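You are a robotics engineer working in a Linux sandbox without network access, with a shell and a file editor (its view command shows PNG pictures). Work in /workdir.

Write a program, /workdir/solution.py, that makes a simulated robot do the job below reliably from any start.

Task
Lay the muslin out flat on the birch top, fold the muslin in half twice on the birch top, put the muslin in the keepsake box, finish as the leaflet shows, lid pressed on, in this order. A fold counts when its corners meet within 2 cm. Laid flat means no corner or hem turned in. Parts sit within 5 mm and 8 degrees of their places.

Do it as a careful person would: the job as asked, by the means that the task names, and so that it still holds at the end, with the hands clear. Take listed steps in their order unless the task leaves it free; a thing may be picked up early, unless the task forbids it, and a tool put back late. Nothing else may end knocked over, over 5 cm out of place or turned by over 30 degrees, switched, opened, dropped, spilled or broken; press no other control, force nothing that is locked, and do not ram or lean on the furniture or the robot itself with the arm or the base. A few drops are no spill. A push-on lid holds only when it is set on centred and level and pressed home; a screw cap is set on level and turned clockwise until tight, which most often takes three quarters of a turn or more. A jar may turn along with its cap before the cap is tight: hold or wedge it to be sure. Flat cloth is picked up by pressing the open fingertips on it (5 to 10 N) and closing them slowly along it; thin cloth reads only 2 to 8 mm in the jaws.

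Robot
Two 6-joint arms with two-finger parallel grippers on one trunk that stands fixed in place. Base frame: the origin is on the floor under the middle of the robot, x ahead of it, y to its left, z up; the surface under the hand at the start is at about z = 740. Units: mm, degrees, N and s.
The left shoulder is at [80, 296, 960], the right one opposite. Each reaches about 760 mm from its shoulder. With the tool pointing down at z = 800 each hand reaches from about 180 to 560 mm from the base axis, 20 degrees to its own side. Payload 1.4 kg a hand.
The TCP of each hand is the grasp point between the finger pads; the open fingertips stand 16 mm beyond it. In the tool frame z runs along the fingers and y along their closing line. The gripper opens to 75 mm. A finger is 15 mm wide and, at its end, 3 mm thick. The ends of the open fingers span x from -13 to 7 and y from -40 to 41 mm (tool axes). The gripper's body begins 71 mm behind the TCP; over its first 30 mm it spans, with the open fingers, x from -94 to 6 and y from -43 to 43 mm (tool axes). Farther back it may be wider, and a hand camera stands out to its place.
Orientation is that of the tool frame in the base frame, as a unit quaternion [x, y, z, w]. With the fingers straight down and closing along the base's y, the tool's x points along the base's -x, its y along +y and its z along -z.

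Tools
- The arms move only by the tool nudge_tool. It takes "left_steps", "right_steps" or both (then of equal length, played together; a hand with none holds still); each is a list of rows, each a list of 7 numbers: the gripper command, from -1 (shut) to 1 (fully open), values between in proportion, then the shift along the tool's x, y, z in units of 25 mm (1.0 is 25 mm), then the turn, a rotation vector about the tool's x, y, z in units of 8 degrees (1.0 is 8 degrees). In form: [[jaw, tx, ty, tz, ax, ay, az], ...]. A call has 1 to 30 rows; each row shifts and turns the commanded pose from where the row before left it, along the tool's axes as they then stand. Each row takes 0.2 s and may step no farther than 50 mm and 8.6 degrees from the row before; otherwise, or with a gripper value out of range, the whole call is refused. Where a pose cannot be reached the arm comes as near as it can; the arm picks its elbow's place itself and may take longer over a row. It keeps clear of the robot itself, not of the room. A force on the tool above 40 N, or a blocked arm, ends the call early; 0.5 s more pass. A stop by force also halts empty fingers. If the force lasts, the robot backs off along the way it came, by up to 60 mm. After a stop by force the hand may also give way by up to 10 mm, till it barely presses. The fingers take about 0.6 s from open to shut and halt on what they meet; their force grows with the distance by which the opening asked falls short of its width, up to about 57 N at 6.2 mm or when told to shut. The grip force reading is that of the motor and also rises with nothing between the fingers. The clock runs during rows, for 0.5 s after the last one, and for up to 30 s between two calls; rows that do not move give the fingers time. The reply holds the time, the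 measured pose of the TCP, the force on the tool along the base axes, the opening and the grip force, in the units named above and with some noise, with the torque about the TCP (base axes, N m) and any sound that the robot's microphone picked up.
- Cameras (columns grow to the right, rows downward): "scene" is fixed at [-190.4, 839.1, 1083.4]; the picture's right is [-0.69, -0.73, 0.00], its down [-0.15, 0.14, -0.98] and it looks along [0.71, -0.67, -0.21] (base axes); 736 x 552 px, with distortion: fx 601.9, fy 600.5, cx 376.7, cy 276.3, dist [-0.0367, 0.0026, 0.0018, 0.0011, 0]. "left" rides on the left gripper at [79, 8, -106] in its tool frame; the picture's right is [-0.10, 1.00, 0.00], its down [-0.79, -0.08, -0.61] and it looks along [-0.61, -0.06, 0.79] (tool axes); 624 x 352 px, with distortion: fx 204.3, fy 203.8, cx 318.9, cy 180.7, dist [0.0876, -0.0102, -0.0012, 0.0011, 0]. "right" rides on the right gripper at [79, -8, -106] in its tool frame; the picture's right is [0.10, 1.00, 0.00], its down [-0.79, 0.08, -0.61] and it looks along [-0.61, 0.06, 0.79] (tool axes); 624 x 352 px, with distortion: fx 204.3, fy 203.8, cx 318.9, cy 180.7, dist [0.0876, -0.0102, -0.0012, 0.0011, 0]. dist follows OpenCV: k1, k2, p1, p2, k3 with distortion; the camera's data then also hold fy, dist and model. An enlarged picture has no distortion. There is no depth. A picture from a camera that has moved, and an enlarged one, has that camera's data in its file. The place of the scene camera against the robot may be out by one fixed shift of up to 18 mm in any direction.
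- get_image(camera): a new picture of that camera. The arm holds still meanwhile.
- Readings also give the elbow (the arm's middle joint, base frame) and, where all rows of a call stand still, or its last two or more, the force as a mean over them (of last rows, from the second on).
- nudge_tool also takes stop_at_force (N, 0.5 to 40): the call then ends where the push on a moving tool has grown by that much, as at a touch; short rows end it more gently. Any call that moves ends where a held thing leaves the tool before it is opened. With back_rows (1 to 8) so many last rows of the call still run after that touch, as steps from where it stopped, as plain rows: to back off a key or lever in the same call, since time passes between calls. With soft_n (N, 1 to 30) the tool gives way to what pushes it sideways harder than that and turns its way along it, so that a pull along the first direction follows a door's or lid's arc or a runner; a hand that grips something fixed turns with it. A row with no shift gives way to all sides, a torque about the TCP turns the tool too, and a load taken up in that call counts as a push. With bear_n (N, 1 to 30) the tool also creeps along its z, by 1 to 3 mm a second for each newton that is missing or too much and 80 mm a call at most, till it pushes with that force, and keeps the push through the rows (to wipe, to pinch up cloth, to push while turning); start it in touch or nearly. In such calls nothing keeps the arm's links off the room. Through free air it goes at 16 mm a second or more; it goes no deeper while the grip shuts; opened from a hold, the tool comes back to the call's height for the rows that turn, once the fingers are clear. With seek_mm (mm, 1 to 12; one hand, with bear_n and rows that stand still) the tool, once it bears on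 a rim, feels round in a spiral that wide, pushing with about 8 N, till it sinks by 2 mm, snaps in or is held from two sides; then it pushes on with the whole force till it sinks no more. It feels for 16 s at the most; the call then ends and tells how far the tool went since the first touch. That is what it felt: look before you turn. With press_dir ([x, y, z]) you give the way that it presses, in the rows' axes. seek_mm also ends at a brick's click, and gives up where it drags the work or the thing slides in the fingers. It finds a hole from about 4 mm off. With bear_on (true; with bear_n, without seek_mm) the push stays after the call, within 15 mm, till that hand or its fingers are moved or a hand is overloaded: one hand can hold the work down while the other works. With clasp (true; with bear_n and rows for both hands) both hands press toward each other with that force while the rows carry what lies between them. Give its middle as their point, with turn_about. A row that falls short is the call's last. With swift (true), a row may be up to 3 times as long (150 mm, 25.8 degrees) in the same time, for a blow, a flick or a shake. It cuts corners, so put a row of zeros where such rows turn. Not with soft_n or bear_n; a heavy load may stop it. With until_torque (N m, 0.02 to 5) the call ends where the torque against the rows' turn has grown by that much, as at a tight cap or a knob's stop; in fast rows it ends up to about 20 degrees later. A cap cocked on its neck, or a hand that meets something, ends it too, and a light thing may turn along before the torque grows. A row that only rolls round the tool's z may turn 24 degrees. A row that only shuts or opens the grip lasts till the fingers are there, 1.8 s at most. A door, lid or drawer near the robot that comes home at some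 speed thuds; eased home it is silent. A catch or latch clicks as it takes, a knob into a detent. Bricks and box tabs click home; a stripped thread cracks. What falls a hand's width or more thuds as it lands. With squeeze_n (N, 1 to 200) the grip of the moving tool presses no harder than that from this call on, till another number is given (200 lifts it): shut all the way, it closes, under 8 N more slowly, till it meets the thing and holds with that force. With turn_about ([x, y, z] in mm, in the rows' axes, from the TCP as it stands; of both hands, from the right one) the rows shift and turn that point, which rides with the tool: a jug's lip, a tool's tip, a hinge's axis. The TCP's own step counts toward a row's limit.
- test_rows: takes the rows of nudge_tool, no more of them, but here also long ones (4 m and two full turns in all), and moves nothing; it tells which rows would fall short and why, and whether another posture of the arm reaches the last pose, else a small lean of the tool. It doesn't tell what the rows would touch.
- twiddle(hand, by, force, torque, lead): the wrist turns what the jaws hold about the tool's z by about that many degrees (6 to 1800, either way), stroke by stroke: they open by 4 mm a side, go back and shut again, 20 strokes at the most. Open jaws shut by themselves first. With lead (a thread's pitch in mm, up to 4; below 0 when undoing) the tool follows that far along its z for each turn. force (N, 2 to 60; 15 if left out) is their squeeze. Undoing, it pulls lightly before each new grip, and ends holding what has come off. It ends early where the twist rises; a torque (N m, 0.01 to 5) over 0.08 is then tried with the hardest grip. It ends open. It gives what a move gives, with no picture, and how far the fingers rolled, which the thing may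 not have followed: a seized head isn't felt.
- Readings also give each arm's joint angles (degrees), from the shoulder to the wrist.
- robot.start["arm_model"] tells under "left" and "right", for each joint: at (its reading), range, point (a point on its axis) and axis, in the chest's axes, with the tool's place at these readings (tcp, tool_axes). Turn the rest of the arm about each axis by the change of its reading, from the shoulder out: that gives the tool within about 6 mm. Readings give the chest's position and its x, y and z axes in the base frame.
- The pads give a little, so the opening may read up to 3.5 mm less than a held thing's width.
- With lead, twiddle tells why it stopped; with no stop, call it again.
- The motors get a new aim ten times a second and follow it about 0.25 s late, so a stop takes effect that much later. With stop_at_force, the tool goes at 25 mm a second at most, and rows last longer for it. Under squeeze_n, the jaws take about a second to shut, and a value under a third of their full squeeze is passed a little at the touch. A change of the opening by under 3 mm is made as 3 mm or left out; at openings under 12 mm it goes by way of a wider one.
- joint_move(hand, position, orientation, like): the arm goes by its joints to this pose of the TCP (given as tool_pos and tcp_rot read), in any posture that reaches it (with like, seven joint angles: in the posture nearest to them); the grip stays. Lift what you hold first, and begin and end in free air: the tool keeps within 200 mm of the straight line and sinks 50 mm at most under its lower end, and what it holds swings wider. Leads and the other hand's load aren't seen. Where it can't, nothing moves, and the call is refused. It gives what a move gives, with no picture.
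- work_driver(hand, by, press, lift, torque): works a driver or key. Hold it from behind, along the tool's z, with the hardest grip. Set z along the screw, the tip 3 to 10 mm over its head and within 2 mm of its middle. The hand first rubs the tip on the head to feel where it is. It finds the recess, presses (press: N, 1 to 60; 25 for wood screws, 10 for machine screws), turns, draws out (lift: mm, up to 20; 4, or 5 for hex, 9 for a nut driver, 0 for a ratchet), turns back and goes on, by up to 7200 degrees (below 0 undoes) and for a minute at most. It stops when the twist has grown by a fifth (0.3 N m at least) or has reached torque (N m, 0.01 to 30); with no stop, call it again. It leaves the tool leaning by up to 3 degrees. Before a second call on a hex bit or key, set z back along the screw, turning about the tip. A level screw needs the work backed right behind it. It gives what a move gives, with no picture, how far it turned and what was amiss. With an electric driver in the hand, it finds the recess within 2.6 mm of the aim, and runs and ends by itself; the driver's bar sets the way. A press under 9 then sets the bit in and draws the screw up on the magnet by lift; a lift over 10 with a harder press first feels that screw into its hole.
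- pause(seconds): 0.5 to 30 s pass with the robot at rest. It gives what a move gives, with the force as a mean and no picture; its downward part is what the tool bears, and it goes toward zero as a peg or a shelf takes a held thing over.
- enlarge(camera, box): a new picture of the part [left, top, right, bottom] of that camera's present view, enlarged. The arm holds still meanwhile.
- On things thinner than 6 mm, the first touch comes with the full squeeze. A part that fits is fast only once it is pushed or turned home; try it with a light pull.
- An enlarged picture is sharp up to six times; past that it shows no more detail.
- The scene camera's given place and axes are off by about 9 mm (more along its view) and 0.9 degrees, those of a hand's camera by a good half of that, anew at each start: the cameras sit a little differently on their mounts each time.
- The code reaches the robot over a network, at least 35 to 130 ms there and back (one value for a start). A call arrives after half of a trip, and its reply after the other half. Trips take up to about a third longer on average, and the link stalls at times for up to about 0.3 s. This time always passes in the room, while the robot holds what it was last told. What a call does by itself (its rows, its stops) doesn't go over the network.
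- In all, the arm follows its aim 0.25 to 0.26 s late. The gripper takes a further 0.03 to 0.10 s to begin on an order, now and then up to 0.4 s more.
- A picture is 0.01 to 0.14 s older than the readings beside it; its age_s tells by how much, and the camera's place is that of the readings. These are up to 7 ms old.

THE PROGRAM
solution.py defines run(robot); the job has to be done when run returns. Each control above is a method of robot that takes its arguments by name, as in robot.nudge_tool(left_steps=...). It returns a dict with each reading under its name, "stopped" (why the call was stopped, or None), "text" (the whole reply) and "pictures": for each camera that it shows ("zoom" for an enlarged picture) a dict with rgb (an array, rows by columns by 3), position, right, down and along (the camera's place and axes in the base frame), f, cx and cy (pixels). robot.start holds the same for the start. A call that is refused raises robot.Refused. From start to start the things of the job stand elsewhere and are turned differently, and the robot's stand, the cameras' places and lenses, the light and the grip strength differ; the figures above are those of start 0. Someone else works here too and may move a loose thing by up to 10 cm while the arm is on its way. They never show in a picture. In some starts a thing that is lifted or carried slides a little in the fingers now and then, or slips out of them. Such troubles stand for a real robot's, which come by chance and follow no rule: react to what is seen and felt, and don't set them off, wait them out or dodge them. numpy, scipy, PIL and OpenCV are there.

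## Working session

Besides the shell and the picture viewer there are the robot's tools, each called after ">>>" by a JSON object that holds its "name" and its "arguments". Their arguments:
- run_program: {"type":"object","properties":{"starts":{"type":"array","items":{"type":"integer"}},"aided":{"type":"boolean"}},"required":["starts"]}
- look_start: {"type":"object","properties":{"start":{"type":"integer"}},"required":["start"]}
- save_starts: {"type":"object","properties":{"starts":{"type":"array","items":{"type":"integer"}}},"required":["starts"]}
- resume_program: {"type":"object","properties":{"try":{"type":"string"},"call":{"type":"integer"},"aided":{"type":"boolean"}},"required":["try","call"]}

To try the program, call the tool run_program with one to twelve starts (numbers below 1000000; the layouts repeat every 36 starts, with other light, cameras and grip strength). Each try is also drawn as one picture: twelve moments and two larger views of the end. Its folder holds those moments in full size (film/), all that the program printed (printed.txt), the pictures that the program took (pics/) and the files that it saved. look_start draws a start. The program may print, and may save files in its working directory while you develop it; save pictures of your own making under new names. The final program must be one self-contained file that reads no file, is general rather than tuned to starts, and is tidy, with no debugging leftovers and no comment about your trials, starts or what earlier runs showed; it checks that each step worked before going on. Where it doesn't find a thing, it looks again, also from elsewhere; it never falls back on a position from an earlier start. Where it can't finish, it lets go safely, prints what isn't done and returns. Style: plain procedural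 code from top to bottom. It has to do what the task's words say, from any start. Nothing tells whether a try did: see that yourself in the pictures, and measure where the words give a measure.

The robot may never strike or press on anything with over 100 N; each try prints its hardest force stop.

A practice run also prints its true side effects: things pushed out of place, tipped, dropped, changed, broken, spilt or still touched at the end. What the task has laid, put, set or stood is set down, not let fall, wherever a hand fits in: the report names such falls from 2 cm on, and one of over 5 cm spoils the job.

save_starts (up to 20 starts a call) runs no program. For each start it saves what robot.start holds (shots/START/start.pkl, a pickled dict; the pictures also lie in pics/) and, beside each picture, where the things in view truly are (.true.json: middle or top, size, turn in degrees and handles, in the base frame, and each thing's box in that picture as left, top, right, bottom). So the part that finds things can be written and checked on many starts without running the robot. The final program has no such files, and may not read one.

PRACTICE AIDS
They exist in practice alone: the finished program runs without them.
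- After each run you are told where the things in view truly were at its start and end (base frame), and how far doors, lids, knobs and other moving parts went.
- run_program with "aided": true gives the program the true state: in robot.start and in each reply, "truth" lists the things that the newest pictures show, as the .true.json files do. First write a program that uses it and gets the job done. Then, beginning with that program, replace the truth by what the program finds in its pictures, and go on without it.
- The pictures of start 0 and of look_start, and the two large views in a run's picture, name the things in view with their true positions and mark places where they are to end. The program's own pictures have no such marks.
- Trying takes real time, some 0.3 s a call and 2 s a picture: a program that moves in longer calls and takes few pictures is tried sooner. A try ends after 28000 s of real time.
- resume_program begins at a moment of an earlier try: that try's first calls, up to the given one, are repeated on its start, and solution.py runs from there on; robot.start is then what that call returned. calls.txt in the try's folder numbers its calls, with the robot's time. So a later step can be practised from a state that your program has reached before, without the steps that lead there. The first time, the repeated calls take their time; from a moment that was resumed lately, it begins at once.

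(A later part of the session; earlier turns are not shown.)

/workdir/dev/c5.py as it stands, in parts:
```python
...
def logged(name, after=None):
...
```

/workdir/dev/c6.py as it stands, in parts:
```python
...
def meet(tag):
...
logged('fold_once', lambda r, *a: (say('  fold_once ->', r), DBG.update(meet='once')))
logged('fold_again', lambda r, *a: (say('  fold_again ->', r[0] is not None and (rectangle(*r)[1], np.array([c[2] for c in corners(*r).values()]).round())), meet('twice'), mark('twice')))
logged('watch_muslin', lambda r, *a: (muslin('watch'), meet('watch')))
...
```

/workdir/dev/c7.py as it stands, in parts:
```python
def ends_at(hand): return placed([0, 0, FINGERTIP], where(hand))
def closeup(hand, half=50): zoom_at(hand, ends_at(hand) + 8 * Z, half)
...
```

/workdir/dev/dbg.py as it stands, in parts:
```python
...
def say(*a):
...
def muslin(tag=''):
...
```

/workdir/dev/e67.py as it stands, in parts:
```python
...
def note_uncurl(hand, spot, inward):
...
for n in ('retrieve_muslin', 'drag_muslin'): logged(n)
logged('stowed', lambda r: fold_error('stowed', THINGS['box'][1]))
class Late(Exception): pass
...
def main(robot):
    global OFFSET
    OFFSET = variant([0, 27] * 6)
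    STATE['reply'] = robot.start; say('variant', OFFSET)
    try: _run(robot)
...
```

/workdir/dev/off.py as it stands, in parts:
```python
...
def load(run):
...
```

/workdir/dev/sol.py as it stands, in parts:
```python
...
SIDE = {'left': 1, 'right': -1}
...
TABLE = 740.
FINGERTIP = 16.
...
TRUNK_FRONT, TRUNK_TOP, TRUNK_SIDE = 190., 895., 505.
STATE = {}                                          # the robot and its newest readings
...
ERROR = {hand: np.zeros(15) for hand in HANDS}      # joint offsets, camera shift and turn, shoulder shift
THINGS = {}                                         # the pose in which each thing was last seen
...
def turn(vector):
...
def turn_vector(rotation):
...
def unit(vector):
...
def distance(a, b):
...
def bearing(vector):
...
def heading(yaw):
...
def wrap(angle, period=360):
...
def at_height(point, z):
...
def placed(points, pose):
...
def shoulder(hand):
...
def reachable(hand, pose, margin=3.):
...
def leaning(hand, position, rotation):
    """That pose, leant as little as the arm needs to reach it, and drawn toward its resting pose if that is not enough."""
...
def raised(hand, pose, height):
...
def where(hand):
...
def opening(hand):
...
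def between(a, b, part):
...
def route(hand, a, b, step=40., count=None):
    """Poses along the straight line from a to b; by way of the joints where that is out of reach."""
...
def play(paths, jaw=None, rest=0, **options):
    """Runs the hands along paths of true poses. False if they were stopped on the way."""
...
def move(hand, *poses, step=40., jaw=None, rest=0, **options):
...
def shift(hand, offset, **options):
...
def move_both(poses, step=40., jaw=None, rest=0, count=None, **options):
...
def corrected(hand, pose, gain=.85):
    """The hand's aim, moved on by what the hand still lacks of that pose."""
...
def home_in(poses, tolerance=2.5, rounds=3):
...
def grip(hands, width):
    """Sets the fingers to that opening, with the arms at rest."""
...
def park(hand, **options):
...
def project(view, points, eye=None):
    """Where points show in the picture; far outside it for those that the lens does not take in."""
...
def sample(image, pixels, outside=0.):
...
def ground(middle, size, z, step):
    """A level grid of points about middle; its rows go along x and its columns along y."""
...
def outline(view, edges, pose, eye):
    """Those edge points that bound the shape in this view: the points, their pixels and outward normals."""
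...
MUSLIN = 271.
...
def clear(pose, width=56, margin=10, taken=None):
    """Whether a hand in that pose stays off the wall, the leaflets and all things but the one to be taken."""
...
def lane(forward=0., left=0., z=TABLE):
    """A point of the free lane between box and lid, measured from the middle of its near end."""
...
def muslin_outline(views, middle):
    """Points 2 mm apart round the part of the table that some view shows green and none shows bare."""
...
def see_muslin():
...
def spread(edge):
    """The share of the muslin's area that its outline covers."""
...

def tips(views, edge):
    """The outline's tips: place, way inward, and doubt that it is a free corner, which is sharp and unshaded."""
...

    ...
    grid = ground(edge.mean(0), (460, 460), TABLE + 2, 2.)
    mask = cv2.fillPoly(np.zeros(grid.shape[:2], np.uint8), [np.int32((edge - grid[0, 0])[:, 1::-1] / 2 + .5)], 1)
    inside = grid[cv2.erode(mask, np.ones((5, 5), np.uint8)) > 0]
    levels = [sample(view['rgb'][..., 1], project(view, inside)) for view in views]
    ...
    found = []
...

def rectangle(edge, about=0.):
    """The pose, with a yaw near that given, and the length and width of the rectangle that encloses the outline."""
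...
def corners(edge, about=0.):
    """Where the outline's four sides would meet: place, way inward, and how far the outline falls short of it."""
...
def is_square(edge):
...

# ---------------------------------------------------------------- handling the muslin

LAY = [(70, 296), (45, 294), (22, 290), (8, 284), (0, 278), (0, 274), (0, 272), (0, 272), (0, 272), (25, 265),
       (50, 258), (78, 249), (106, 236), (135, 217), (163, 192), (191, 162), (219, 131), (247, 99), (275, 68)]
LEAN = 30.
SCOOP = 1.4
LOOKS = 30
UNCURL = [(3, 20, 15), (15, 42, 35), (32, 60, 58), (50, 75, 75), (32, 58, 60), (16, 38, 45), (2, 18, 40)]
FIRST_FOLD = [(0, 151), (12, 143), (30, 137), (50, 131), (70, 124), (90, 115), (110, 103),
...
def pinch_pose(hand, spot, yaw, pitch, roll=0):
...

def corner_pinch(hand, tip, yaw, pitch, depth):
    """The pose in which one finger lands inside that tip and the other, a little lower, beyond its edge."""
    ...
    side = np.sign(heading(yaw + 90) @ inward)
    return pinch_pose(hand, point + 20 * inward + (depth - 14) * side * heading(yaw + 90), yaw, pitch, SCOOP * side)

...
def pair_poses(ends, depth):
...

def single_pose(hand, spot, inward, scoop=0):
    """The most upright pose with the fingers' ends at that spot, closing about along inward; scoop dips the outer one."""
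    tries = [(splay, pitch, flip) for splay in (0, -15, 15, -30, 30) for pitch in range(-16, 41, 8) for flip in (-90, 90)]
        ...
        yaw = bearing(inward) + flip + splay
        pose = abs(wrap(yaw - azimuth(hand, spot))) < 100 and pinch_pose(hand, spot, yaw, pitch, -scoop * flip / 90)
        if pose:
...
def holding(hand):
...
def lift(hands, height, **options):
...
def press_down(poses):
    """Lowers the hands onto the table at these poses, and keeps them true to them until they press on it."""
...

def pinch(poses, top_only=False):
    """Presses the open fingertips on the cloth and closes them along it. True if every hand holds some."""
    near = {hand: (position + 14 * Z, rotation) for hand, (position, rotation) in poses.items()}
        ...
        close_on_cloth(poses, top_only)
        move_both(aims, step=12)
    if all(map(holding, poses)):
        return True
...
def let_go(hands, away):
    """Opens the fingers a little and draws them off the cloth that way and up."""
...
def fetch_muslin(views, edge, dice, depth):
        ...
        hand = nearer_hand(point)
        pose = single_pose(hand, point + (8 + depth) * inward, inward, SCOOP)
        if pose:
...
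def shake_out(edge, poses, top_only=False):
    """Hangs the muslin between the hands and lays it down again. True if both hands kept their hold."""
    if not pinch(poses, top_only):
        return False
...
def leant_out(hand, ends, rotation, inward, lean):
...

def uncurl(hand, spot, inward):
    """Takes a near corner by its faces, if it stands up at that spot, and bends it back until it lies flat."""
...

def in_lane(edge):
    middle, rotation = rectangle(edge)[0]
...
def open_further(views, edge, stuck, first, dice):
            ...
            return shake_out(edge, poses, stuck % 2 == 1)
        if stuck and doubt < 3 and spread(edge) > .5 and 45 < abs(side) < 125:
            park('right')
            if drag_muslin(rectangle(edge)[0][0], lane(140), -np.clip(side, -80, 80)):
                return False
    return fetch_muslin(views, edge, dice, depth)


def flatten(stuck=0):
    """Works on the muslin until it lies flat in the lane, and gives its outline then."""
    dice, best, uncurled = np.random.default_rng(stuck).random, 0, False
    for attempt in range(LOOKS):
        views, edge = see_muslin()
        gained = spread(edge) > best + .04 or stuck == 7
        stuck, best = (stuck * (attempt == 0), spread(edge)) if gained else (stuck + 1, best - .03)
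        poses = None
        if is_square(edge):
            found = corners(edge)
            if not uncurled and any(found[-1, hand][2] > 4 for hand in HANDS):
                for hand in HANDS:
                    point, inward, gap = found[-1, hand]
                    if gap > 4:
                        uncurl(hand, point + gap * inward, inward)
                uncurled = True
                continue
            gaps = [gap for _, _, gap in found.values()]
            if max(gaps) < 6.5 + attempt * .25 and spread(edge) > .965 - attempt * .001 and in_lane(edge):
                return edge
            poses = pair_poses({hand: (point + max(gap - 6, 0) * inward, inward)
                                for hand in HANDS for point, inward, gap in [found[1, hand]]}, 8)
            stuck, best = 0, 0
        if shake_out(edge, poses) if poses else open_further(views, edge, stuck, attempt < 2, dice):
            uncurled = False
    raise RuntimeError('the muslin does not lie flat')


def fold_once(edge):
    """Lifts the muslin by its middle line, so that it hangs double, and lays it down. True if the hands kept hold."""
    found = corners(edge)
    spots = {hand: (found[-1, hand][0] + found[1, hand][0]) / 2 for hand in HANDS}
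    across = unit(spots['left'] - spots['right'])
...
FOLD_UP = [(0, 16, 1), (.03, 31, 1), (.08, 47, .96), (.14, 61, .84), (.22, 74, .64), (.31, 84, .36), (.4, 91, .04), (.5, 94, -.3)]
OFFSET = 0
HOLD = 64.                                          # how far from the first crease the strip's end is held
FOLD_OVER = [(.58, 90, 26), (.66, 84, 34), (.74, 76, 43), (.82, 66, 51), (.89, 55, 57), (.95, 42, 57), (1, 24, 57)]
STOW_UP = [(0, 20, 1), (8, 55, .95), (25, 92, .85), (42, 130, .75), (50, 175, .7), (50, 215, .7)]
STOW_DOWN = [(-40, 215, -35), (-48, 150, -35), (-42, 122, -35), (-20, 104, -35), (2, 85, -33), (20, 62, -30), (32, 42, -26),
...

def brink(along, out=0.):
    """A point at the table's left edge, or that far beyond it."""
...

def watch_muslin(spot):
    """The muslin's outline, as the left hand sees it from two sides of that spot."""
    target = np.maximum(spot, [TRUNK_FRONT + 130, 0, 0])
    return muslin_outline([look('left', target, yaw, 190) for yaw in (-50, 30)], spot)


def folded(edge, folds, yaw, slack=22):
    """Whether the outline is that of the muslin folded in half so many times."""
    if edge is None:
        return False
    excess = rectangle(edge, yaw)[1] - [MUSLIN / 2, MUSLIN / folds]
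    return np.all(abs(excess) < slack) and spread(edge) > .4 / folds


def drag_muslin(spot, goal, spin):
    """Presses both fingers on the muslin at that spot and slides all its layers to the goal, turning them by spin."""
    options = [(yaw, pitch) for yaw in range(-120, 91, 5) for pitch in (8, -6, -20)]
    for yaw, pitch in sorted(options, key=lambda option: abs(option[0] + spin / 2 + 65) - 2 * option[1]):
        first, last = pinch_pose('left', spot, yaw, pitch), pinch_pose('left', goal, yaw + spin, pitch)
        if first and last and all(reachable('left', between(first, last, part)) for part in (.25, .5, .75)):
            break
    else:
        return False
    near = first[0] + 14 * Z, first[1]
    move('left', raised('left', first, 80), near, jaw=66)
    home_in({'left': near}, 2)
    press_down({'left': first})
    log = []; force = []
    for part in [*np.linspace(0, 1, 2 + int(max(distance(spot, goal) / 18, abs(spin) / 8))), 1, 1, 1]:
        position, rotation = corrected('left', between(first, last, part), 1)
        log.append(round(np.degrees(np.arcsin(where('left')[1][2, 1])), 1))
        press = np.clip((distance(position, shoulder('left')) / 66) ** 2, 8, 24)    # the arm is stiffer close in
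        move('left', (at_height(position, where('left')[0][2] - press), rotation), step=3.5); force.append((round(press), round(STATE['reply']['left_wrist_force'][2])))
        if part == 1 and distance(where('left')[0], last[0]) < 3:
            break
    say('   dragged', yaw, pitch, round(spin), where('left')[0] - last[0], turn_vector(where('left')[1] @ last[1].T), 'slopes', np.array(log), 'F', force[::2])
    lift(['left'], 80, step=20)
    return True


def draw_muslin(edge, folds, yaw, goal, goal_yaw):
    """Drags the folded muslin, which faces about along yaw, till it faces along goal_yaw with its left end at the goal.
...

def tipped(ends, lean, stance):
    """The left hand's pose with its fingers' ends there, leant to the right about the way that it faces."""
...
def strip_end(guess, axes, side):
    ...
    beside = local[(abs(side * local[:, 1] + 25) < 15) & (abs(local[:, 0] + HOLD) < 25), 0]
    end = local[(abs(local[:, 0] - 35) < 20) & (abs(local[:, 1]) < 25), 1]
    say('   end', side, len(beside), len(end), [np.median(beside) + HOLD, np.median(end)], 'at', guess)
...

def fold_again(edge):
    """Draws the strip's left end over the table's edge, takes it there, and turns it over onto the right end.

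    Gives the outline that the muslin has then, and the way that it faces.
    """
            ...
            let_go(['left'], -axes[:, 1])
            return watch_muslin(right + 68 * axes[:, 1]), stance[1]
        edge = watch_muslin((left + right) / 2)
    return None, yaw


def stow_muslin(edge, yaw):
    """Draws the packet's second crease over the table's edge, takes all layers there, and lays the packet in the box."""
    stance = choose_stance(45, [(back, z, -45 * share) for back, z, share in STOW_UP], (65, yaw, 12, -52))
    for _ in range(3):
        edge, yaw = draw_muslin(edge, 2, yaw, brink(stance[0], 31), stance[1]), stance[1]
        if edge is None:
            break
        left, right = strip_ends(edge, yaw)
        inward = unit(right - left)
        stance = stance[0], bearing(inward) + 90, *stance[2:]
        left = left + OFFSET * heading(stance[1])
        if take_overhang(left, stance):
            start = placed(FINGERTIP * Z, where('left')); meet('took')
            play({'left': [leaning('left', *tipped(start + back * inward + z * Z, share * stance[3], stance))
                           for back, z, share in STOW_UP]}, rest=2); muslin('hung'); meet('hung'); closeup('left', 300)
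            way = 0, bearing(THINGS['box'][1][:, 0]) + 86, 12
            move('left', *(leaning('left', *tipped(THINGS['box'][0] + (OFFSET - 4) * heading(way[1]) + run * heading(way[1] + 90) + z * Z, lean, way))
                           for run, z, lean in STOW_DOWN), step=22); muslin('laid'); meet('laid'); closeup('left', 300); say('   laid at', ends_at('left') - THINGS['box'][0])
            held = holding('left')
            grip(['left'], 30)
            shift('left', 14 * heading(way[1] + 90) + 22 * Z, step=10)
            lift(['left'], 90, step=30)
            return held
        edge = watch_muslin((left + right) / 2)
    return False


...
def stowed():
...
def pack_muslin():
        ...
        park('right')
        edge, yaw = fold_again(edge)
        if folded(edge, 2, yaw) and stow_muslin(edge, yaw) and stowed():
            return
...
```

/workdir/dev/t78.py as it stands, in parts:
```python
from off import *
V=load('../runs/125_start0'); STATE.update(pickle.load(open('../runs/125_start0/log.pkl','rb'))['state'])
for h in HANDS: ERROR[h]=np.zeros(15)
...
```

```bash
cd /workdir; cp src/p5_brink.py dev/p5_v4.py; cp src/p3_cloth.py dev/p3_v13.py; python3 - <<'EOF'
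import re
p='src/p5_brink.py'; s=open(p).read()
s=s.replace("OFFSET = 0\n","SWING = 13, 56\n")
a=s.index("STOW_UP ="); b=s.index("def brink(")
s=s[:a]+'''STOW_UP = [(0, 20, 1), (15, 60, .9), (35, 110, .75), (50, 170, .6), (60, 235, .5)]
STOW_DOWN = [(-15, 235, -25), (-20, 200, -33), (-20, 175, -35), (-10, 145, -35), (5, 120, -35), (20, 95, -35), (33, 70, -33),
             (43, 50, -30), (48, 36, -28)]


'''+s[b:]
a=s.index("def watch_muslin"); b=s.index("def tipped")
s=s[:a]+'''def watch_muslin(spot):
    """The left hand's views of the muslin from two sides of that spot, and its outline."""
    views = [look('left', np.maximum(spot, [TRUNK_FRONT + 130, 0, 0]), yaw, 190) for yaw in (-50, 30)]
    return views, muslin_outline(views, spot)


def folded(edge, folds, yaw, slack=22):
    """Whether the outline is that of the muslin folded in half so many times."""
    if edge is None:
        return False
    excess = rectangle(edge, yaw)[1] - [MUSLIN / 2, MUSLIN / folds]
    return np.all(abs(excess) < slack) and spread(edge) > .4 / folds


def creases(views, edge):
    """The area of the lines that show well within the outline, where a layer ends short or is turned back."""
    grid = ground(edge.mean(0), (220, 220), TABLE + 5, 1.)
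    inner = cv2.distanceTransform(filled(edge, grid), cv2.DIST_L2, 5) > 12
    levels = [np.log(sample(view['rgb'][..., 1], project(view, grid)) + .05) for view in views]
    slopes = [np.hypot(*np.gradient(cv2.GaussianBlur(level, (0, 0), 1.5))) for level in levels]
    return np.sum(inner & (np.max(slopes, 0) > .017))


def draw_muslin(edge, folds, yaw, goal, goal_yaw):
    """Drags the folded muslin, which faces about along yaw, till it faces along goal_yaw with its lead at the goal.

    The strip's lead is its left end, and the packet's is where the corners meet. It is reckoned from the opposite
    side, since what hangs over the table's edge looks shorter than it is.
    """
    lead = (0, 1) if folds == 1 else (1, -1)
    for attempt in range(8):
        if not folded(edge, folds, yaw, 35):
            break
        (middle, rotation), size = rectangle(edge, yaw)
        point = middle + rotation[:, :2] @ (([MUSLIN / 2 + 4, MUSLIN / folds + 8] - size / 2) * lead)
        yaw = bearing(rotation[:, 0])
        spin = wrap(goal_yaw - yaw)
        off = np.r_[((point - goal) @ STATE['brink'][1])[:2], spin]
        say('   off', off, size)
        if np.all(abs(off) < np.multiply([12, 5, 7 * folds], 1 + attempt / 6)):
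            return edge
        way = goal + turn(spin * Z) @ (middle - point) - middle
        if folds == 1:
            stops, spots = [(0 * X, 0), (way, spin)], np.outer([60, 30, 0], np.sign(way @ rotation[:, 1]) * rotation[:, 1])
        else:
            stops, spots = [(0 * X, 0), (min(way[0] + 20, 0) * X, 0), (way, spin)], np.outer([0, 20, 35], X)
        if not any(drag_muslin([(middle + run + turn(angle * Z) @ spot, angle) for run, angle in stops]) for spot in spots):
            break
        edge, yaw = watch_muslin(middle + way)[1], yaw + spin
    return None


def swing_packet(edge, yaw, goal_yaw):
    """Turns the packet by drawing it round in an arc, with the fingers pressing its corners together. Gives its outline."""
    middle, rotation = rectangle(edge, yaw)[0]
    yaw = bearing(rotation[:, 0])
    width, radius = SWING
    for run in (30, 210):
        pivot = middle + (run - 48) * heading(yaw - 45)
        arc = [(pivot + (48 + radius) * heading(yaw - 45 + angle), angle) for angle in np.linspace(0, goal_yaw - yaw, 10)]
        if drag_muslin([(middle + radius * heading(yaw - 45), 0)] + arc, width):
            return watch_muslin(pivot + 48 * heading(goal_yaw - 45))[1]
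    return None


'''+s[b:]
s=s.replace("    Gives the outline that the muslin has then, and the way that it faces.","    Gives views of the muslin then, its outline, and the way that it faces.")
s=s.replace("return watch_muslin(right + 68 * axes[:, 1]), stance[1]","return *watch_muslin(right + 68 * axes[:, 1]), stance[1]")
s=s.replace("        edge = watch_muslin((left + right) / 2)\n    return None, yaw","        edge = watch_muslin((left + right) / 2)[1]\n    return [], None, yaw")
s=s.replace("abs(local[:, 0] - 35) < 20","abs(local[:, 0] + HOLD - 100) < 20")
a=s.index("def stow_muslin")
s=s[:a]+'''def stow_muslin(edge, yaw):
    """Draws the packet's four corners over the table's edge, takes them together, and lays the packet in the box."""
    stance = choose_stance(56, [(back, z, -45 * share) for back, z, share in STOW_UP], (55, 26, 12, -52))
    facing = stance[1] + 135
    edge = swing_packet(edge, yaw, facing)
    for _ in range(3):
        edge = draw_muslin(edge, 2, facing, brink(stance[0], 44), facing)
        if edge is None:
            break
        corner, inward, _ = corners(edge, facing)[1, 'right']
        stance = stance[0], bearing(inward) + 90, *stance[2:]
        if take_overhang(corner, stance):
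            start = placed(FINGERTIP * Z, where('left')); meet('took')
            play({'left': [leaning('left', *tipped(start + back * inward + z * Z, share * stance[3], stance))
                           for back, z, share in STOW_UP]}, rest=2); muslin('hung'); meet('hung'); closeup('left', 300)
            way = 0, bearing(THINGS['box'][1][:, 0]) + 45, 20
            move('left', *(leaning('left', *tipped(THINGS['box'][0] - 6 * heading(way[1]) + run * heading(way[1] + 90) + z * Z, lean, way))
                           for run, z, lean in STOW_DOWN), step=22); muslin('laid'); meet('laid'); closeup('left', 300); say('   laid at', ends_at('left') - THINGS['box'][0])
            held = holding('left')
            grip(['left'], 30)
            shift('left', 14 * heading(way[1] + 90) + 22 * Z, step=10)
            lift(['left'], 90, step=30)
            return held
        edge = watch_muslin(corner + 96 * inward)[1]
    return False
'''
open(p,'w').write(s)

p='src/p3_cloth.py'; s=open(p).read()
s=s.replace('''def tips(views, edge):''','''def filled(edge, grid):
    """Which points of the grid lie within the outline."""
    cells = (edge - grid[0, 0])[:, 1::-1] / (grid[1, 0, 0] - grid[0, 0, 0])
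    return cv2.fillPoly(np.zeros(grid.shape[:2], np.uint8), [np.int32(cells + .5)], 1)


def tips(views, edge):''')
s=s.replace('''    mask = cv2.fillPoly(np.zeros(grid.shape[:2], np.uint8), [np.int32((edge - grid[0, 0])[:, 1::-1] / 2 + .5)], 1)
    inside = grid[cv2.erode(mask, np.ones((5, 5), np.uint8)) > 0]''','''    inside = grid[cv2.erode(filled(edge, grid), np.ones((5, 5), np.uint8)) > 0]''')
s=s.replace('''

# ---------------------------------------------------------------- handling the muslin
''','''

def hem_curls(views, found):
    """Whether the near hem stands up, which throws a dark band along it."""
    left, right = (found[-1, hand][0] for hand in HANDS)
    grid = np.linspace(left, right, 30)[2:-2, None] + np.outer(range(2, 40, 2), unit(np.cross(left - right, Z))) + 2 * Z
    levels = np.array([sample(view['rgb'][..., 1], project(view, grid)) for view in views])
    return np.median(np.min(levels[..., :-5].min(-1) / (levels[..., -5:].mean(-1) + .01), 0)) < .77


# ---------------------------------------------------------------- handling the muslin
''')
s=s.replace("SCOOP = 1.4\nLOOKS = 30\n","""SCOOPS = (1.4, .2, 2.6, -.8)                        # by how many degrees the outer finger is dipped for a pinch at a hem
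MISSES = {hand: [0, 1.5, 2.2, 2.7] for hand in HANDS}
LOOKS = 60
""")
s=s.replace('''def corner_pinch(''','''def scoop(hand):
    """The dip that has served this hand best."""
    return SCOOPS[np.argmin(MISSES[hand])]


def corner_pinch(''')
s=s.replace("yaw, pitch, SCOOP * side)","yaw, pitch, scoop(hand) * side)").replace("inward, SCOOP)","inward, scoop(hand))")
s=s.replace("def single_pose(hand, spot, inward, scoop=0):","def single_pose(hand, spot, inward, dip=0):").replace("; scoop dips the outer one.",", with the outer one dipped.").replace("-scoop * flip / 90","-dip * flip / 90")
s=s.replace('''def pinch(poses, top_only=False):
    """Presses the open fingertips on the cloth and closes them along it. True if every hand holds some."""''','''def pinch(poses, top_only=False, weight=0):
    """Presses the open fingertips on the cloth and closes them along it. True if every hand holds some.

    With a weight, the outcome counts for or against the dip that each hand has used.
    """''')
s=s.replace('''        move_both(aims, step=12)
''','''        move_both(aims, step=12); say('   held', [opening(hand) for hand in poses], [scoop(hand) for hand in poses])
        for hand in poses:
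            used = np.argmin(MISSES[hand])
            MISSES[hand][used] = max(MISSES[hand][used] + weight * (-.4 if holding(hand) else 1), 0)
''')
s=s.replace("if not pinch(poses, top_only):","if not pinch(poses, top_only, spread(edge) > .45):")
a=s.index("def uncurl"); b=s.index("def in_lane")
s=s[:a]+'''def uncurl(hand, end, point, inward, gap):
    """Takes a near (-1) or far (1) corner by its faces, if it stands up or lies on top, and bends it back until it is flat."""
    tries = (pinch_pose(hand, point + 1.15 * gap * inward, bearing(inward) + 90 * SIDE[hand], pitch, -5 * SIDE[hand])
             for pitch in (-6, 2, 10, 18, 26, 34))
    pose = next(filter(None, tries), None)
    if not pose:
        return
    near = pose[0] + 16 * Z, pose[1]
    if move(hand, raised(hand, pose, 70), near, jaw=min(56 + gap, 75), step=30):
        home_in({hand: near}, 2, 2)
        press_down({hand: pose})
        shift(hand, 13 * Z, step=9); closeup(hand, 45)
        grip([hand], 0); closeup(hand, 45); note_uncurl(hand, point, inward)
    if holding(hand):
        start = at_height(placed(FINGERTIP * Z, where(hand)), TABLE)
        poses = [leant_out(hand, start + (1.5 + end / 2) * run * inward + z * Z, pose[1], inward, lean) for run, z, lean in UNCURL]
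        move(hand, *poses[:4], step=18, rest=2); closeup(hand, 90)
        move(hand, *poses[4:], step=18)
        home_in({hand: poses[-1]}, 3, 1)
        let_go([hand], -inward * (end < 0))
    else:
        lift([hand], 90, jaw=45)


def drag_muslin(way, width=66):
    """Presses both fingers on the muslin and slides all its layers along a way of spots, each with its turn."""
    options = [(yaw, pitch) for yaw in range(-120, 91, 5) for pitch in (8, -6, -20, 20)]
    for yaw, pitch in sorted(options, key=lambda option: abs(option[0] + way[-1][1] / 2 + 65) + 2 * abs(option[1] - 8)):
        poses = [pinch_pose('left', spot, yaw + angle, pitch) for spot, angle in way]
        if all(poses) and all(reachable('left', between(a, b, part)) for a, b in zip(poses, poses[1:]) for part in (.25, .5, .75)):
            break
    else:
        return False
    path = poses[:1]
    for pose in poses[1:]:
        path += route('left', path[-1], pose, 18)
    near = path[0][0] + 14 * Z, path[0][1]
    move('left', raised('left', near, 66), near, jaw=width)
    home_in({'left': near}, 2)
    press_down({'left': path[0]})
    log = []; force = []
    for pose in path + path[-1:] * 3:
        position, rotation = corrected('left', pose, 1)
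        log.append(round(np.degrees(np.arcsin(where('left')[1][2, 1])), 1))
        press = np.clip((distance(position, shoulder('left')) / 66) ** 2, 8, 24)    # the arm is stiffer close in
        move('left', (at_height(position, where('left')[0][2] - press), rotation), step=3.5); force.append((round(press), round(STATE['reply']['left_wrist_force'][2])))
        if pose is path[-1] and distance(where('left')[0], pose[0]) < 3:
            break
    say('   dragged', yaw, pitch, round(way[-1][1]), where('left')[0] - path[-1][0], turn_vector(where('left')[1] @ path[-1][1].T), 'slopes', np.array(log), 'F', force[::2])
    lift(['left'], 80, step=20)
    return True


def twist_muslin(edge, angle):
    """Turns the muslin on the table, and draws it into the lane."""
    park('right')
    return drag_muslin([(rectangle(edge)[0][0], 0), (lane(150, 25), angle)])


'''+s[b:]
s=s.replace('''        if stuck and doubt < 3 and spread(edge) > .5 and 45 < abs(side) < 125:
            park('right')
            if drag_muslin(rectangle(edge)[0][0], lane(140), -np.clip(side, -80, 80)):
                return False
''','''        if stuck and doubt < 3 and spread(edge) > .5 and 45 < abs(side) < 125 and twist_muslin(edge, -np.clip(side, -80, 80)):
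            return False
''')
a=s.index("def flatten"); b=s.index("def fold_once")
s=s[:a]+'''def flatten(stuck=0):
    """Works on the muslin until it lies flat in the lane, and gives its outline then."""
    dice, best, uncurled, flips = np.random.default_rng(stuck).random, 0, False, 0
    for attempt in range(LOOKS):
        views, edge = see_muslin()
        gained = spread(edge) > best + .04 or stuck == 7
        stuck, best = (stuck * (attempt == 0), spread(edge)) if gained else (stuck + 1, best - .03)
        poses = None
        if is_square(edge):
            found, allowed = corners(edge), min(6.5 + attempt / 4, 11)
            turned = [(hand, end, *corner) for (end, hand), corner in found.items() if corner[2] > (allowed if end > 0 else 6)]
            if turned and not uncurled:
                for corner in turned:
                    uncurl(*corner)
                uncurled = True
                continue
            widest = max(gap for _, _, gap in found.values())
            if widest < allowed and spread(edge) > .965 - min(attempt, 20) / 1000 and in_lane(edge) and not hem_curls(views, found):
                return edge
            flips += 1
            if flips % 6 == 0 and twist_muslin(edge, -90 - bearing(rectangle(edge)[0][1][:, 0])):
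                uncurled = False
                continue
            poses = pair_poses({hand: (point + max(gap - 6, 0) * inward, inward)
                                for hand in HANDS for point, inward, gap in [found[1, hand]]}, 8)
            stuck, best = 0, 0
        if shake_out(edge, poses) if poses else open_further(views, edge, stuck, attempt < 2, dice):
            uncurled = False
    raise RuntimeError('the muslin does not lie flat')


'''+s[b:]
open(p,'w').write(s)

p='src/p6_job.py'; s=open(p).read()
s=s.replace('''        edge, yaw = fold_again(edge)
        if folded(edge, 2, yaw) and stow_muslin(edge, yaw) and stowed():''','''        views, edge, yaw = fold_again(edge)
        if folded(edge, 2, yaw) and creases(views, edge) < 550 + 200 * attempt and stow_muslin(edge, yaw) and stowed():''')
open(p,'w').write(s)

p='dev/c6.py'; s=open(p).read()
import glob
for p in ('dev/c5.py','dev/c6.py','dev/c7.py','dev/x1.py','dev/x3.py'):
    s=open(p).read(); t=s.replace("(rectangle(*r)[1], np.array([c[2] for c in corners(*r).values()]).round())","(rectangle(*r[1:])[1], np.array([c[2] for c in corners(*r[1:]).values()]).round(), 'creases', creases(*r[:2]))").replace("r[0] is not None and (rect","r[1] is not None and (rect")
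    if t!=s: open(p,'w').write(t); print('changed',p)
s=open('dev/e67.py').read()
s=s.replace("global OFFSET","global SWING, HOLD").replace("OFFSET = variant([0, 27] * 6)","SWING, HOLD = variant([((13, 56), 64), ((66, 36), 80), ((34, 50), 80), ((13, 56), 80), ((66, 36), 64), ((34, 50), 80)] * 2)").replace("say('variant', OFFSET)","say('variant', SWING, HOLD)")
s=s.replace("logged('stowed', lambda","logged('swing_packet', lambda r, *a: meet('swung'))\nlogged('hem_curls')\nlogged('stowed', lambda")
open('dev/e68.py','w').write(s)
EOF
bash dev/mk.sh x1 x3 c5 c6 c7 e68; cd dev; cat > t79.py <<'EOF'
from off import *
import sol
sol.say=lambda *a:None
V=load('../runs/125_start0'); STATE.update(pickle.load(open('../runs/125_start0/log.pkl','rb'))['state'])
for k in ('lid','tray','tin','brick'): THINGS.pop(k)
STATE['shirt']=np.zeros((0,3))
class Stop(Exception): pass
src=open('sol.py').read(); a=src.index('def drag_muslin'); b=src.index("    path = poses[:1]")
exec(src[a:b]+"    print('     drag yaw',yaw,'pitch',pitch,'from',way[0][0][:2],'to',way[-1][0][:2],round(way[-1][1])); STATE['way']=way; return True\n",sol.__dict__)
def square(mid,yaw):
    c=placed([[70,70,0],[-70,70,0],[-70,-70,0],[70,-70,0],[70,70,0]],(mid,turn(yaw*Z))); return np.vstack([np.linspace(a,b,70) for a,b in zip(c,c[1:])])
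def watch(spot):
    g=min(np.max(abs((square(np.array(spot),STATE['f'])-THINGS['box'][0])[:,:2]),1))-104
    print('     watch',spot[:2],'gap to box',round(g)); return [],square(np.array(spot),STATE['f'])
sol.watch_muslin=watch
for run in ('0','15','33','5'):
  L=pickle.load(open(f'../runs/125_start{run}/log.pkl','rb')); ERROR.update(L['error']); d=pickle.loads(L['marks']['twice']); STATE.update(d['STATE']); THINGS['box']=d['THINGS']['box']
  V=load(f'../runs/125_start{run}'); THINGS.clear(); THINGS['box']=d['THINGS']['box']
  W=[v for v in V if 'watch_muslin' in v['tag'] and 'fold_again' in v['tag'] and 'draw_muslin' not in v['tag']][-2:]
  e=muslin_outline(W,W[1]['truth']['muslin']['centre']); print(run,'home',STATE['home'][0],'packet',rectangle(e,20)[0][0],bearing(rectangle(e,20)[0][1][:,0]))
  st=choose_stance(56,[(back,z,-45*share) for back,z,share in STOW_UP],(55,26,12,-52)); STATE['f']=st[1]+135; print('  stance',st)
  for sol.SWING in ((13,56),(66,36)):
    e2=swing_packet(e,20,st[1]+135)
    print('   ->',e2 is not None and draw_muslin(e2,2,st[1]+135,brink(st[0],44),st[1]+135) is not None)
EOF
python3 t79.py
```

```text
changed dev/c6.py
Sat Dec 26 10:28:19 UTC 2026
0 home [374.7 316.1 740.1] packet [348.  345.5 740. ] 21.442770004272464
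  stance (55, 26, 10, -50)
     drag yaw -75 pitch 20 from [399.3 323.1] to [450.9 374.2] 140
     watch [475.4 323.9] gap to box 42
     drag yaw -65 pitch 8 from [475.4 323.9] to [293.6 458.6] 0
     watch [293.6 458.6] gap to box 50
   -> True
     drag yaw -95 pitch 20 from [381.  331.1] to [294.7 428.2] 140
     watch [310.4 395.8] gap to box 34
     drag yaw -65 pitch 8 from [310.4 395.8] to [293.6 458.6] 0
     watch [293.6 458.6] gap to box 50
   -> True
15 home [322.4 317.3 740. ] packet [289.1 356.1 740. ] 18.434947967529297
  stance (55, 26, 10, -50)
     drag yaw -90 pitch 20 from [339.2 331.1] to [388.4 377.2] 143
     watch [413.  326.8] gap to box 42
     drag yaw -65 pitch 8 from [413.  326.8] to [241.6 459.1] 0
     watch [241.6 459.1] gap to box 50
   -> True
     drag yaw -105 pitch 8 from [321.3 340. ] to [397.2 359.2] 143
     watch [413.  326.8] gap to box 42
     drag yaw -65 pitch 8 from [413.  326.8] to [241.6 459.1] 0
     watch [241.6 459.1] gap to box 50
   -> True
33 home [275.1 316.9 739.9] packet [257.8 353.9 740. ] 30.0686206817627
  stance (95, 22, 10, -50)
   -> False
   -> False
5 home [376.3 215.3 739.9] packet [345.9 257.4 740. ] 14.034686088562012
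  stance (75, 14, 0, -50)
     drag yaw -75 pitch 20 from [393.9 228.6] to [459.6 275. ] 135
     watch [473.2 220.7] gap to box 38
     drag yaw -65 pitch 8 from [473.2 220.7] to [293.  360.8] 0
     watch [293.  360.8] gap to box 46
   -> True
     drag yaw -95 pitch 20 from [376.7 238.9] to [464.5 255.6] 135
     watch [473.2 220.7] gap to box 38
     drag yaw -65 pitch 8 from [473.2 220.7] to [293.  360.8] 0
     watch [293.  360.8] gap to box 46
   -> True
```

```bash
cd /workdir && wc -l src/*.py && cat src/p5_brink.py
```

```text
  284 src/p1_arm.py
  285 src/p2_see.py
  488 src/p3_cloth.py
  383 src/p4_parts.py
  227 src/p5_brink.py
  109 src/p6_job.py
 1776 total


# ---------------------------------------------------------------- folding at the table's edge

SCOOP_UP = [(62, -8, 75), (52, -40, 75), (10, -40, 75), (9, -3, 75), (7, -1, 18)]
FOLD_UP = [(0, 16, 1), (.03, 31, 1), (.08, 47, .96), (.14, 61, .84), (.22, 74, .64), (.31, 84, .36), (.4, 91, .04), (.5, 94, -.3)]
SWING = 13, 56
HOLD = 64.                                          # how far from the first crease the strip's end is held
FOLD_OVER = [(.58, 90, 26), (.66, 84, 34), (.74, 76, 43), (.82, 66, 51), (.89, 55, 57), (.95, 42, 57), (1, 24, 57)]
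STOW_UP = [(0, 20, 1), (15, 60, .9), (35, 110, .75), (50, 170, .6), (60, 235, .5)]
STOW_DOWN = [(-15, 235, -25), (-20, 200, -33), (-20, 175, -35), (-10, 145, -35), (5, 120, -35), (20, 95, -35), (33, 70, -33),
             (43, 50, -30), (48, 36, -28)]


def brink(along, out=0.):
    """A point at the table's left edge, or that far beyond it."""
    return placed([along, out, 0], STATE['brink'])


def find_brink():
    """Finds the table's left edge, where the light top gives way to the darker floor."""
    STATE['brink'] = STATE['home'][0] + [-145, 165, 0], turn(30 * Z)
    view = look('left', brink(110, -40), 20, 200)
    grid = ground((110, 0), (160, 120), 0, 1.)
    level = cv2.GaussianBlur(np.log(sample(view['rgb'][..., 1], project(view, placed(grid, STATE['brink']))) + .05), (0, 0), 1.5)
    points = grid[np.arange(len(grid)), np.argmin(np.gradient(level, axis=1), 1), :2]
    slope, offset = theilslopes(points[:, 1], points[:, 0], method='joint')[:2]
    say('   brink', slope, offset, np.median(abs(points @ [-slope, 1] - offset)))
    if np.median(abs(points @ [-slope, 1] - offset)) > 3:
        raise RuntimeError("the table's edge was not found")
    STATE['brink'] = brink(0, offset), turn((30 + bearing([1, slope])) * Z)


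def watch_muslin(spot):
    """The left hand's views of the muslin from two sides of that spot, and its outline."""
    views = [look('left', np.maximum(spot, [TRUNK_FRONT + 130, 0, 0]), yaw, 190) for yaw in (-50, 30)]
    return views, muslin_outline(views, spot)


def folded(edge, folds, yaw, slack=22):
    """Whether the outline is that of the muslin folded in half so many times."""
    if edge is None:
        return False
    excess = rectangle(edge, yaw)[1] - [MUSLIN / 2, MUSLIN / folds]
    return np.all(abs(excess) < slack) and spread(edge) > .4 / folds


def creases(views, edge):
    """The area of the lines that show well within the outline, where a layer ends short or is turned back."""
    grid = ground(edge.mean(0), (220, 220), TABLE + 5, 1.)
    inner = cv2.distanceTransform(filled(edge, grid), cv2.DIST_L2, 5) > 12
    levels = [np.log(sample(view['rgb'][..., 1], project(view, grid)) + .05) for view in views]
    slopes = [np.hypot(*np.gradient(cv2.GaussianBlur(level, (0, 0), 1.5))) for level in levels]
    return np.sum(inner & (np.max(slopes, 0) > .017))


def draw_muslin(edge, folds, yaw, goal, goal_yaw):
    """Drags the folded muslin, which faces about along yaw, till it faces along goal_yaw with its lead at the goal.

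    The strip's lead is its left end, and the packet's is where the corners meet. It is reckoned from the opposite
    side, since what hangs over the table's edge looks shorter than it is.
    """
    lead = (0, 1) if folds == 1 else (1, -1)
    for attempt in range(8):
        if not folded(edge, folds, yaw, 35):
            break
        (middle, rotation), size = rectangle(edge, yaw)
        point = middle + rotation[:, :2] @ (([MUSLIN / 2 + 4, MUSLIN / folds + 8] - size / 2) * lead)
        yaw = bearing(rotation[:, 0])
        spin = wrap(goal_yaw - yaw)
        off = np.r_[((point - goal) @ STATE['brink'][1])[:2], spin]
        say('   off', off, size)
        if np.all(abs(off) < np.multiply([12, 5, 7 * folds], 1 + attempt / 6)):
            return edge
        way = goal + turn(spin * Z) @ (middle - point) - middle
        if folds == 1:
            stops, spots = [(0 * X, 0), (way, spin)], np.outer([60, 30, 0], np.sign(way @ rotation[:, 1]) * rotation[:, 1])
        else:
            stops, spots = [(0 * X, 0), (min(way[0] + 20, 0) * X, 0), (way, spin)], np.outer([0, 20, 35], X)
        if not any(drag_muslin([(middle + run + turn(angle * Z) @ spot, angle) for run, angle in stops]) for spot in spots):
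            break
        edge, yaw = watch_muslin(middle + way)[1], yaw + spin
    return None


def swing_packet(edge, yaw, goal_yaw):
    """Turns the packet by drawing it round in an arc, with the fingers pressing its corners together. Gives its outline."""
    middle, rotation = rectangle(edge, yaw)[0]
    yaw = bearing(rotation[:, 0])
    width, radius = SWING
    for run in (30, 210):
        pivot = middle + (run - 48) * heading(yaw - 45)
        arc = [(pivot + (48 + radius) * heading(yaw - 45 + angle), angle) for angle in np.linspace(0, goal_yaw - yaw, 10)]
        if drag_muslin([(middle + radius * heading(yaw - 45), 0)] + arc, width):
            return watch_muslin(pivot + 48 * heading(goal_yaw - 45))[1]
    return None


def tipped(ends, lean, stance):
    """The left hand's pose with its fingers' ends there, leant to the right about the way that it faces."""
    yaw, pitch = stance[1:3]
    rotation = turn(lean * heading(yaw)) @ downward(yaw, pitch)
    return ends - rotation @ [0, 0, FINGERTIP], rotation


def scooping(spot, stance, out, z, width):
    """The leant pose, opened that wide, in which the lower finger's end is so far beyond and above that spot."""
    z = max(z, 16 + 75 * np.sin(np.radians(stance[3])))
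    position, rotation = tipped(spot + out * heading(stance[1] + 90) + z * Z, stance[3], stance)
    return position + width / 2 * np.sign(rotation[2, 1]) * rotation[:, 1], rotation


def choose_stance(depth, way_on, wanted):
    """Where along the edge, and with what yaw, pitch and lean, the left hand can take an overhang and go on from it.

    The muslin's middle, which lies depth from the edge, must be clear of the trunk, and its side clear of the box.
    """
    options = [(along, yaw, pitch, lean) for along in range(55, 106, 10) for yaw in range(6, 31, 4)
               for pitch in range(0, 26, 5) for lean in (-56, -50, -42, -34)]
    for stance in sorted(options, key=lambda stance: np.linalg.norm(np.subtract(stance, wanted) / [15, 6, 10, 6])):
        along, yaw = stance[:2]
        poses = [scooping(brink(along), stance, *step) for step in SCOOP_UP]
        poses += [tipped(brink(along) - back * heading(yaw + 90) + z * Z, lean, stance) for back, z, lean in way_on]
        room = along + 2.7 * (yaw - 30) < 82 and (brink(along) - depth * heading(yaw + 90))[0] > TRUNK_FRONT + 40
        if room and all(reachable('left', pose, 4) for pose in poses):
            return stance
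    raise RuntimeError("the table's edge is out of reach")


def take_overhang(point, stance):
    """Lifts the overhang on one finger, where the line through that point crosses the edge, and shuts the other on it."""
    out, beyond = heading(stance[1] + 90), STATE['brink'][1][:, 1]
    spot = point + (brink(0) - point) @ beyond / (out @ beyond) * out
    aside, below, under, level, shut = (scooping(spot, stance, *step) for step in SCOOP_UP)
    move('left', leaning('left', *tipped(spot + 45 * out + 50 * Z, .6 * stance[3], stance)), aside, below, jaw=75, step=20)
    home_in({'left': below}, 2); closeup('left', 130)
    move('left', corrected('left', under, 1), step=8); closeup('left', 130)
    move('left', corrected('left', level, 1), step=8); closeup('left', 130)
    for part in np.linspace(0, 1, 4)[1:]:
        move('left', corrected('left', between(level, shut, part), 1), jaw=75 + part * (SCOOP_UP[-1][2] - 75), step=6)
    closeup('left', 130)
    grip(['left'], 0); closeup('left', 130); say('   took', opening('left'), (ends_at('left') - spot) @ turn(stance[1] * Z), stance); muslin('took')
    if holding('left') and opening('left') < 8:
        return True
    grip(['left'], 30)
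    shift('left', 50 * out + 30 * Z, step=15)
    lift(['left'], 70)
    return False


def strip_end(guess, axes, side):
    """Looks down on the strip's left (1) or right (-1) end. Gives the point that is to be held there, or to lie there."""
    edge = muslin_outline([picture('left')], guess)
    if edge is None:
        return guess
    local = (edge - guess) @ axes
    beside = local[(abs(side * local[:, 1] + 25) < 15) & (abs(local[:, 0] + HOLD) < 25), 0]
    end = local[(abs(local[:, 0] + HOLD - 100) < 20) & (abs(local[:, 1]) < 25), 1]
    say('   end', side, len(beside), len(end), [np.median(beside) + HOLD, np.median(end)], 'at', guess)
    return guess + axes @ [np.median(beside) + HOLD, np.median(end), 0] if min(len(beside), len(end)) > 8 else guess


def strip_ends(edge, yaw):
    """The points of the strip's left and right end that lie on the line along which it is held."""
    found = corners(edge, yaw)
    return [found[-1, hand][0] + HOLD * unit(found[1, hand][0] - found[-1, hand][0]) for hand in HANDS]


def fold_again(edge):
    """Draws the strip's left end over the table's edge, takes it there, and turns it over onto the right end.

    Gives views of the muslin then, its outline, and the way that it faces.
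    """
    stance = choose_stance(110, [(222 * part, z, lean) for part, z, lean in FOLD_OVER], (70, 26, 12, -52))
    along, yaw, pitch, lean = stance
    length = distance(*strip_ends(edge, 0))
    for _ in range(3):
        edge = draw_muslin(edge, 1, yaw / 2, brink(along, 31), yaw)
        if edge is None:
            break
        left, right = strip_ends(edge, yaw)
        axes = turn((bearing(left - right) - 90) * Z)
        stance = along, bearing(axes[:, 0]), pitch, lean
        if take_overhang(left, stance):
            start = at_height(placed(FINGERTIP * Z, where('left')), TABLE)
            lap = np.array([(start - left) @ axes[:, 0], length - (start - right) @ axes[:, 1] - 6, 0])

            def arc(end, way):
                return [leaning('left', *tipped(start + part * (end + axes @ lap - start) + z * Z, angle, stance))
                        for part, z, angle in way]

            play({'left': arc(right, [(part, z, share * lean) for part, z, share in FOLD_UP] + FOLD_OVER[:3])}, rest=2); muslin('mid')
            right = strip_end(right, axes, -1); closeup('left', 300)
            poses = arc(right, FOLD_OVER[3:])
            play({'left': poses})
            home_in({'left': poses[-1]}, 1.5); muslin('down'); closeup('left', 200); picture('left'); DBG['axes'] = axes; say('   ends', left, right, 'length', length, 'seen lap', (left - start) @ axes[:, 1], 'lap', lap, 'start', start, 'final', ends_at('left'), 'yaw', stance[1])
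            let_go(['left'], -axes[:, 1])
            return *watch_muslin(right + 68 * axes[:, 1]), stance[1]
        edge = watch_muslin((left + right) / 2)[1]
    return [], None, yaw


def stow_muslin(edge, yaw):
    """Draws the packet's four corners over the table's edge, takes them together, and lays the packet in the box."""
    stance = choose_stance(56, [(back, z, -45 * share) for back, z, share in STOW_UP], (55, 26, 12, -52))
    facing = stance[1] + 135
    edge = swing_packet(edge, yaw, facing)
    for _ in range(3):
        edge = draw_muslin(edge, 2, facing, brink(stance[0], 44), facing)
        if edge is None:
            break
        corner, inward, _ = corners(edge, facing)[1, 'right']
        stance = stance[0], bearing(inward) + 90, *stance[2:]
        if take_overhang(corner, stance):
            start = placed(FINGERTIP * Z, where('left')); meet('took')
            play({'left': [leaning('left', *tipped(start + back * inward + z * Z, share * stance[3], stance))
                           for back, z, share in STOW_UP]}, rest=2); muslin('hung'); meet('hung'); closeup('left', 300)
            way = 0, bearing(THINGS['box'][1][:, 0]) + 45, 20
            move('left', *(leaning('left', *tipped(THINGS['box'][0] - 6 * heading(way[1]) + run * heading(way[1] + 90) + z * Z, lean, way))
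                           for run, z, lean in STOW_DOWN), step=22); muslin('laid'); meet('laid'); closeup('left', 300); say('   laid at', ends_at('left') - THINGS['box'][0])
            held = holding('left')
            grip(['left'], 30)
            shift('left', 14 * heading(way[1] + 90) + 22 * Z, step=10)
            lift(['left'], 90, step=30)
            return held
        edge = watch_muslin(corner + 96 * inward)[1]
    return False
```

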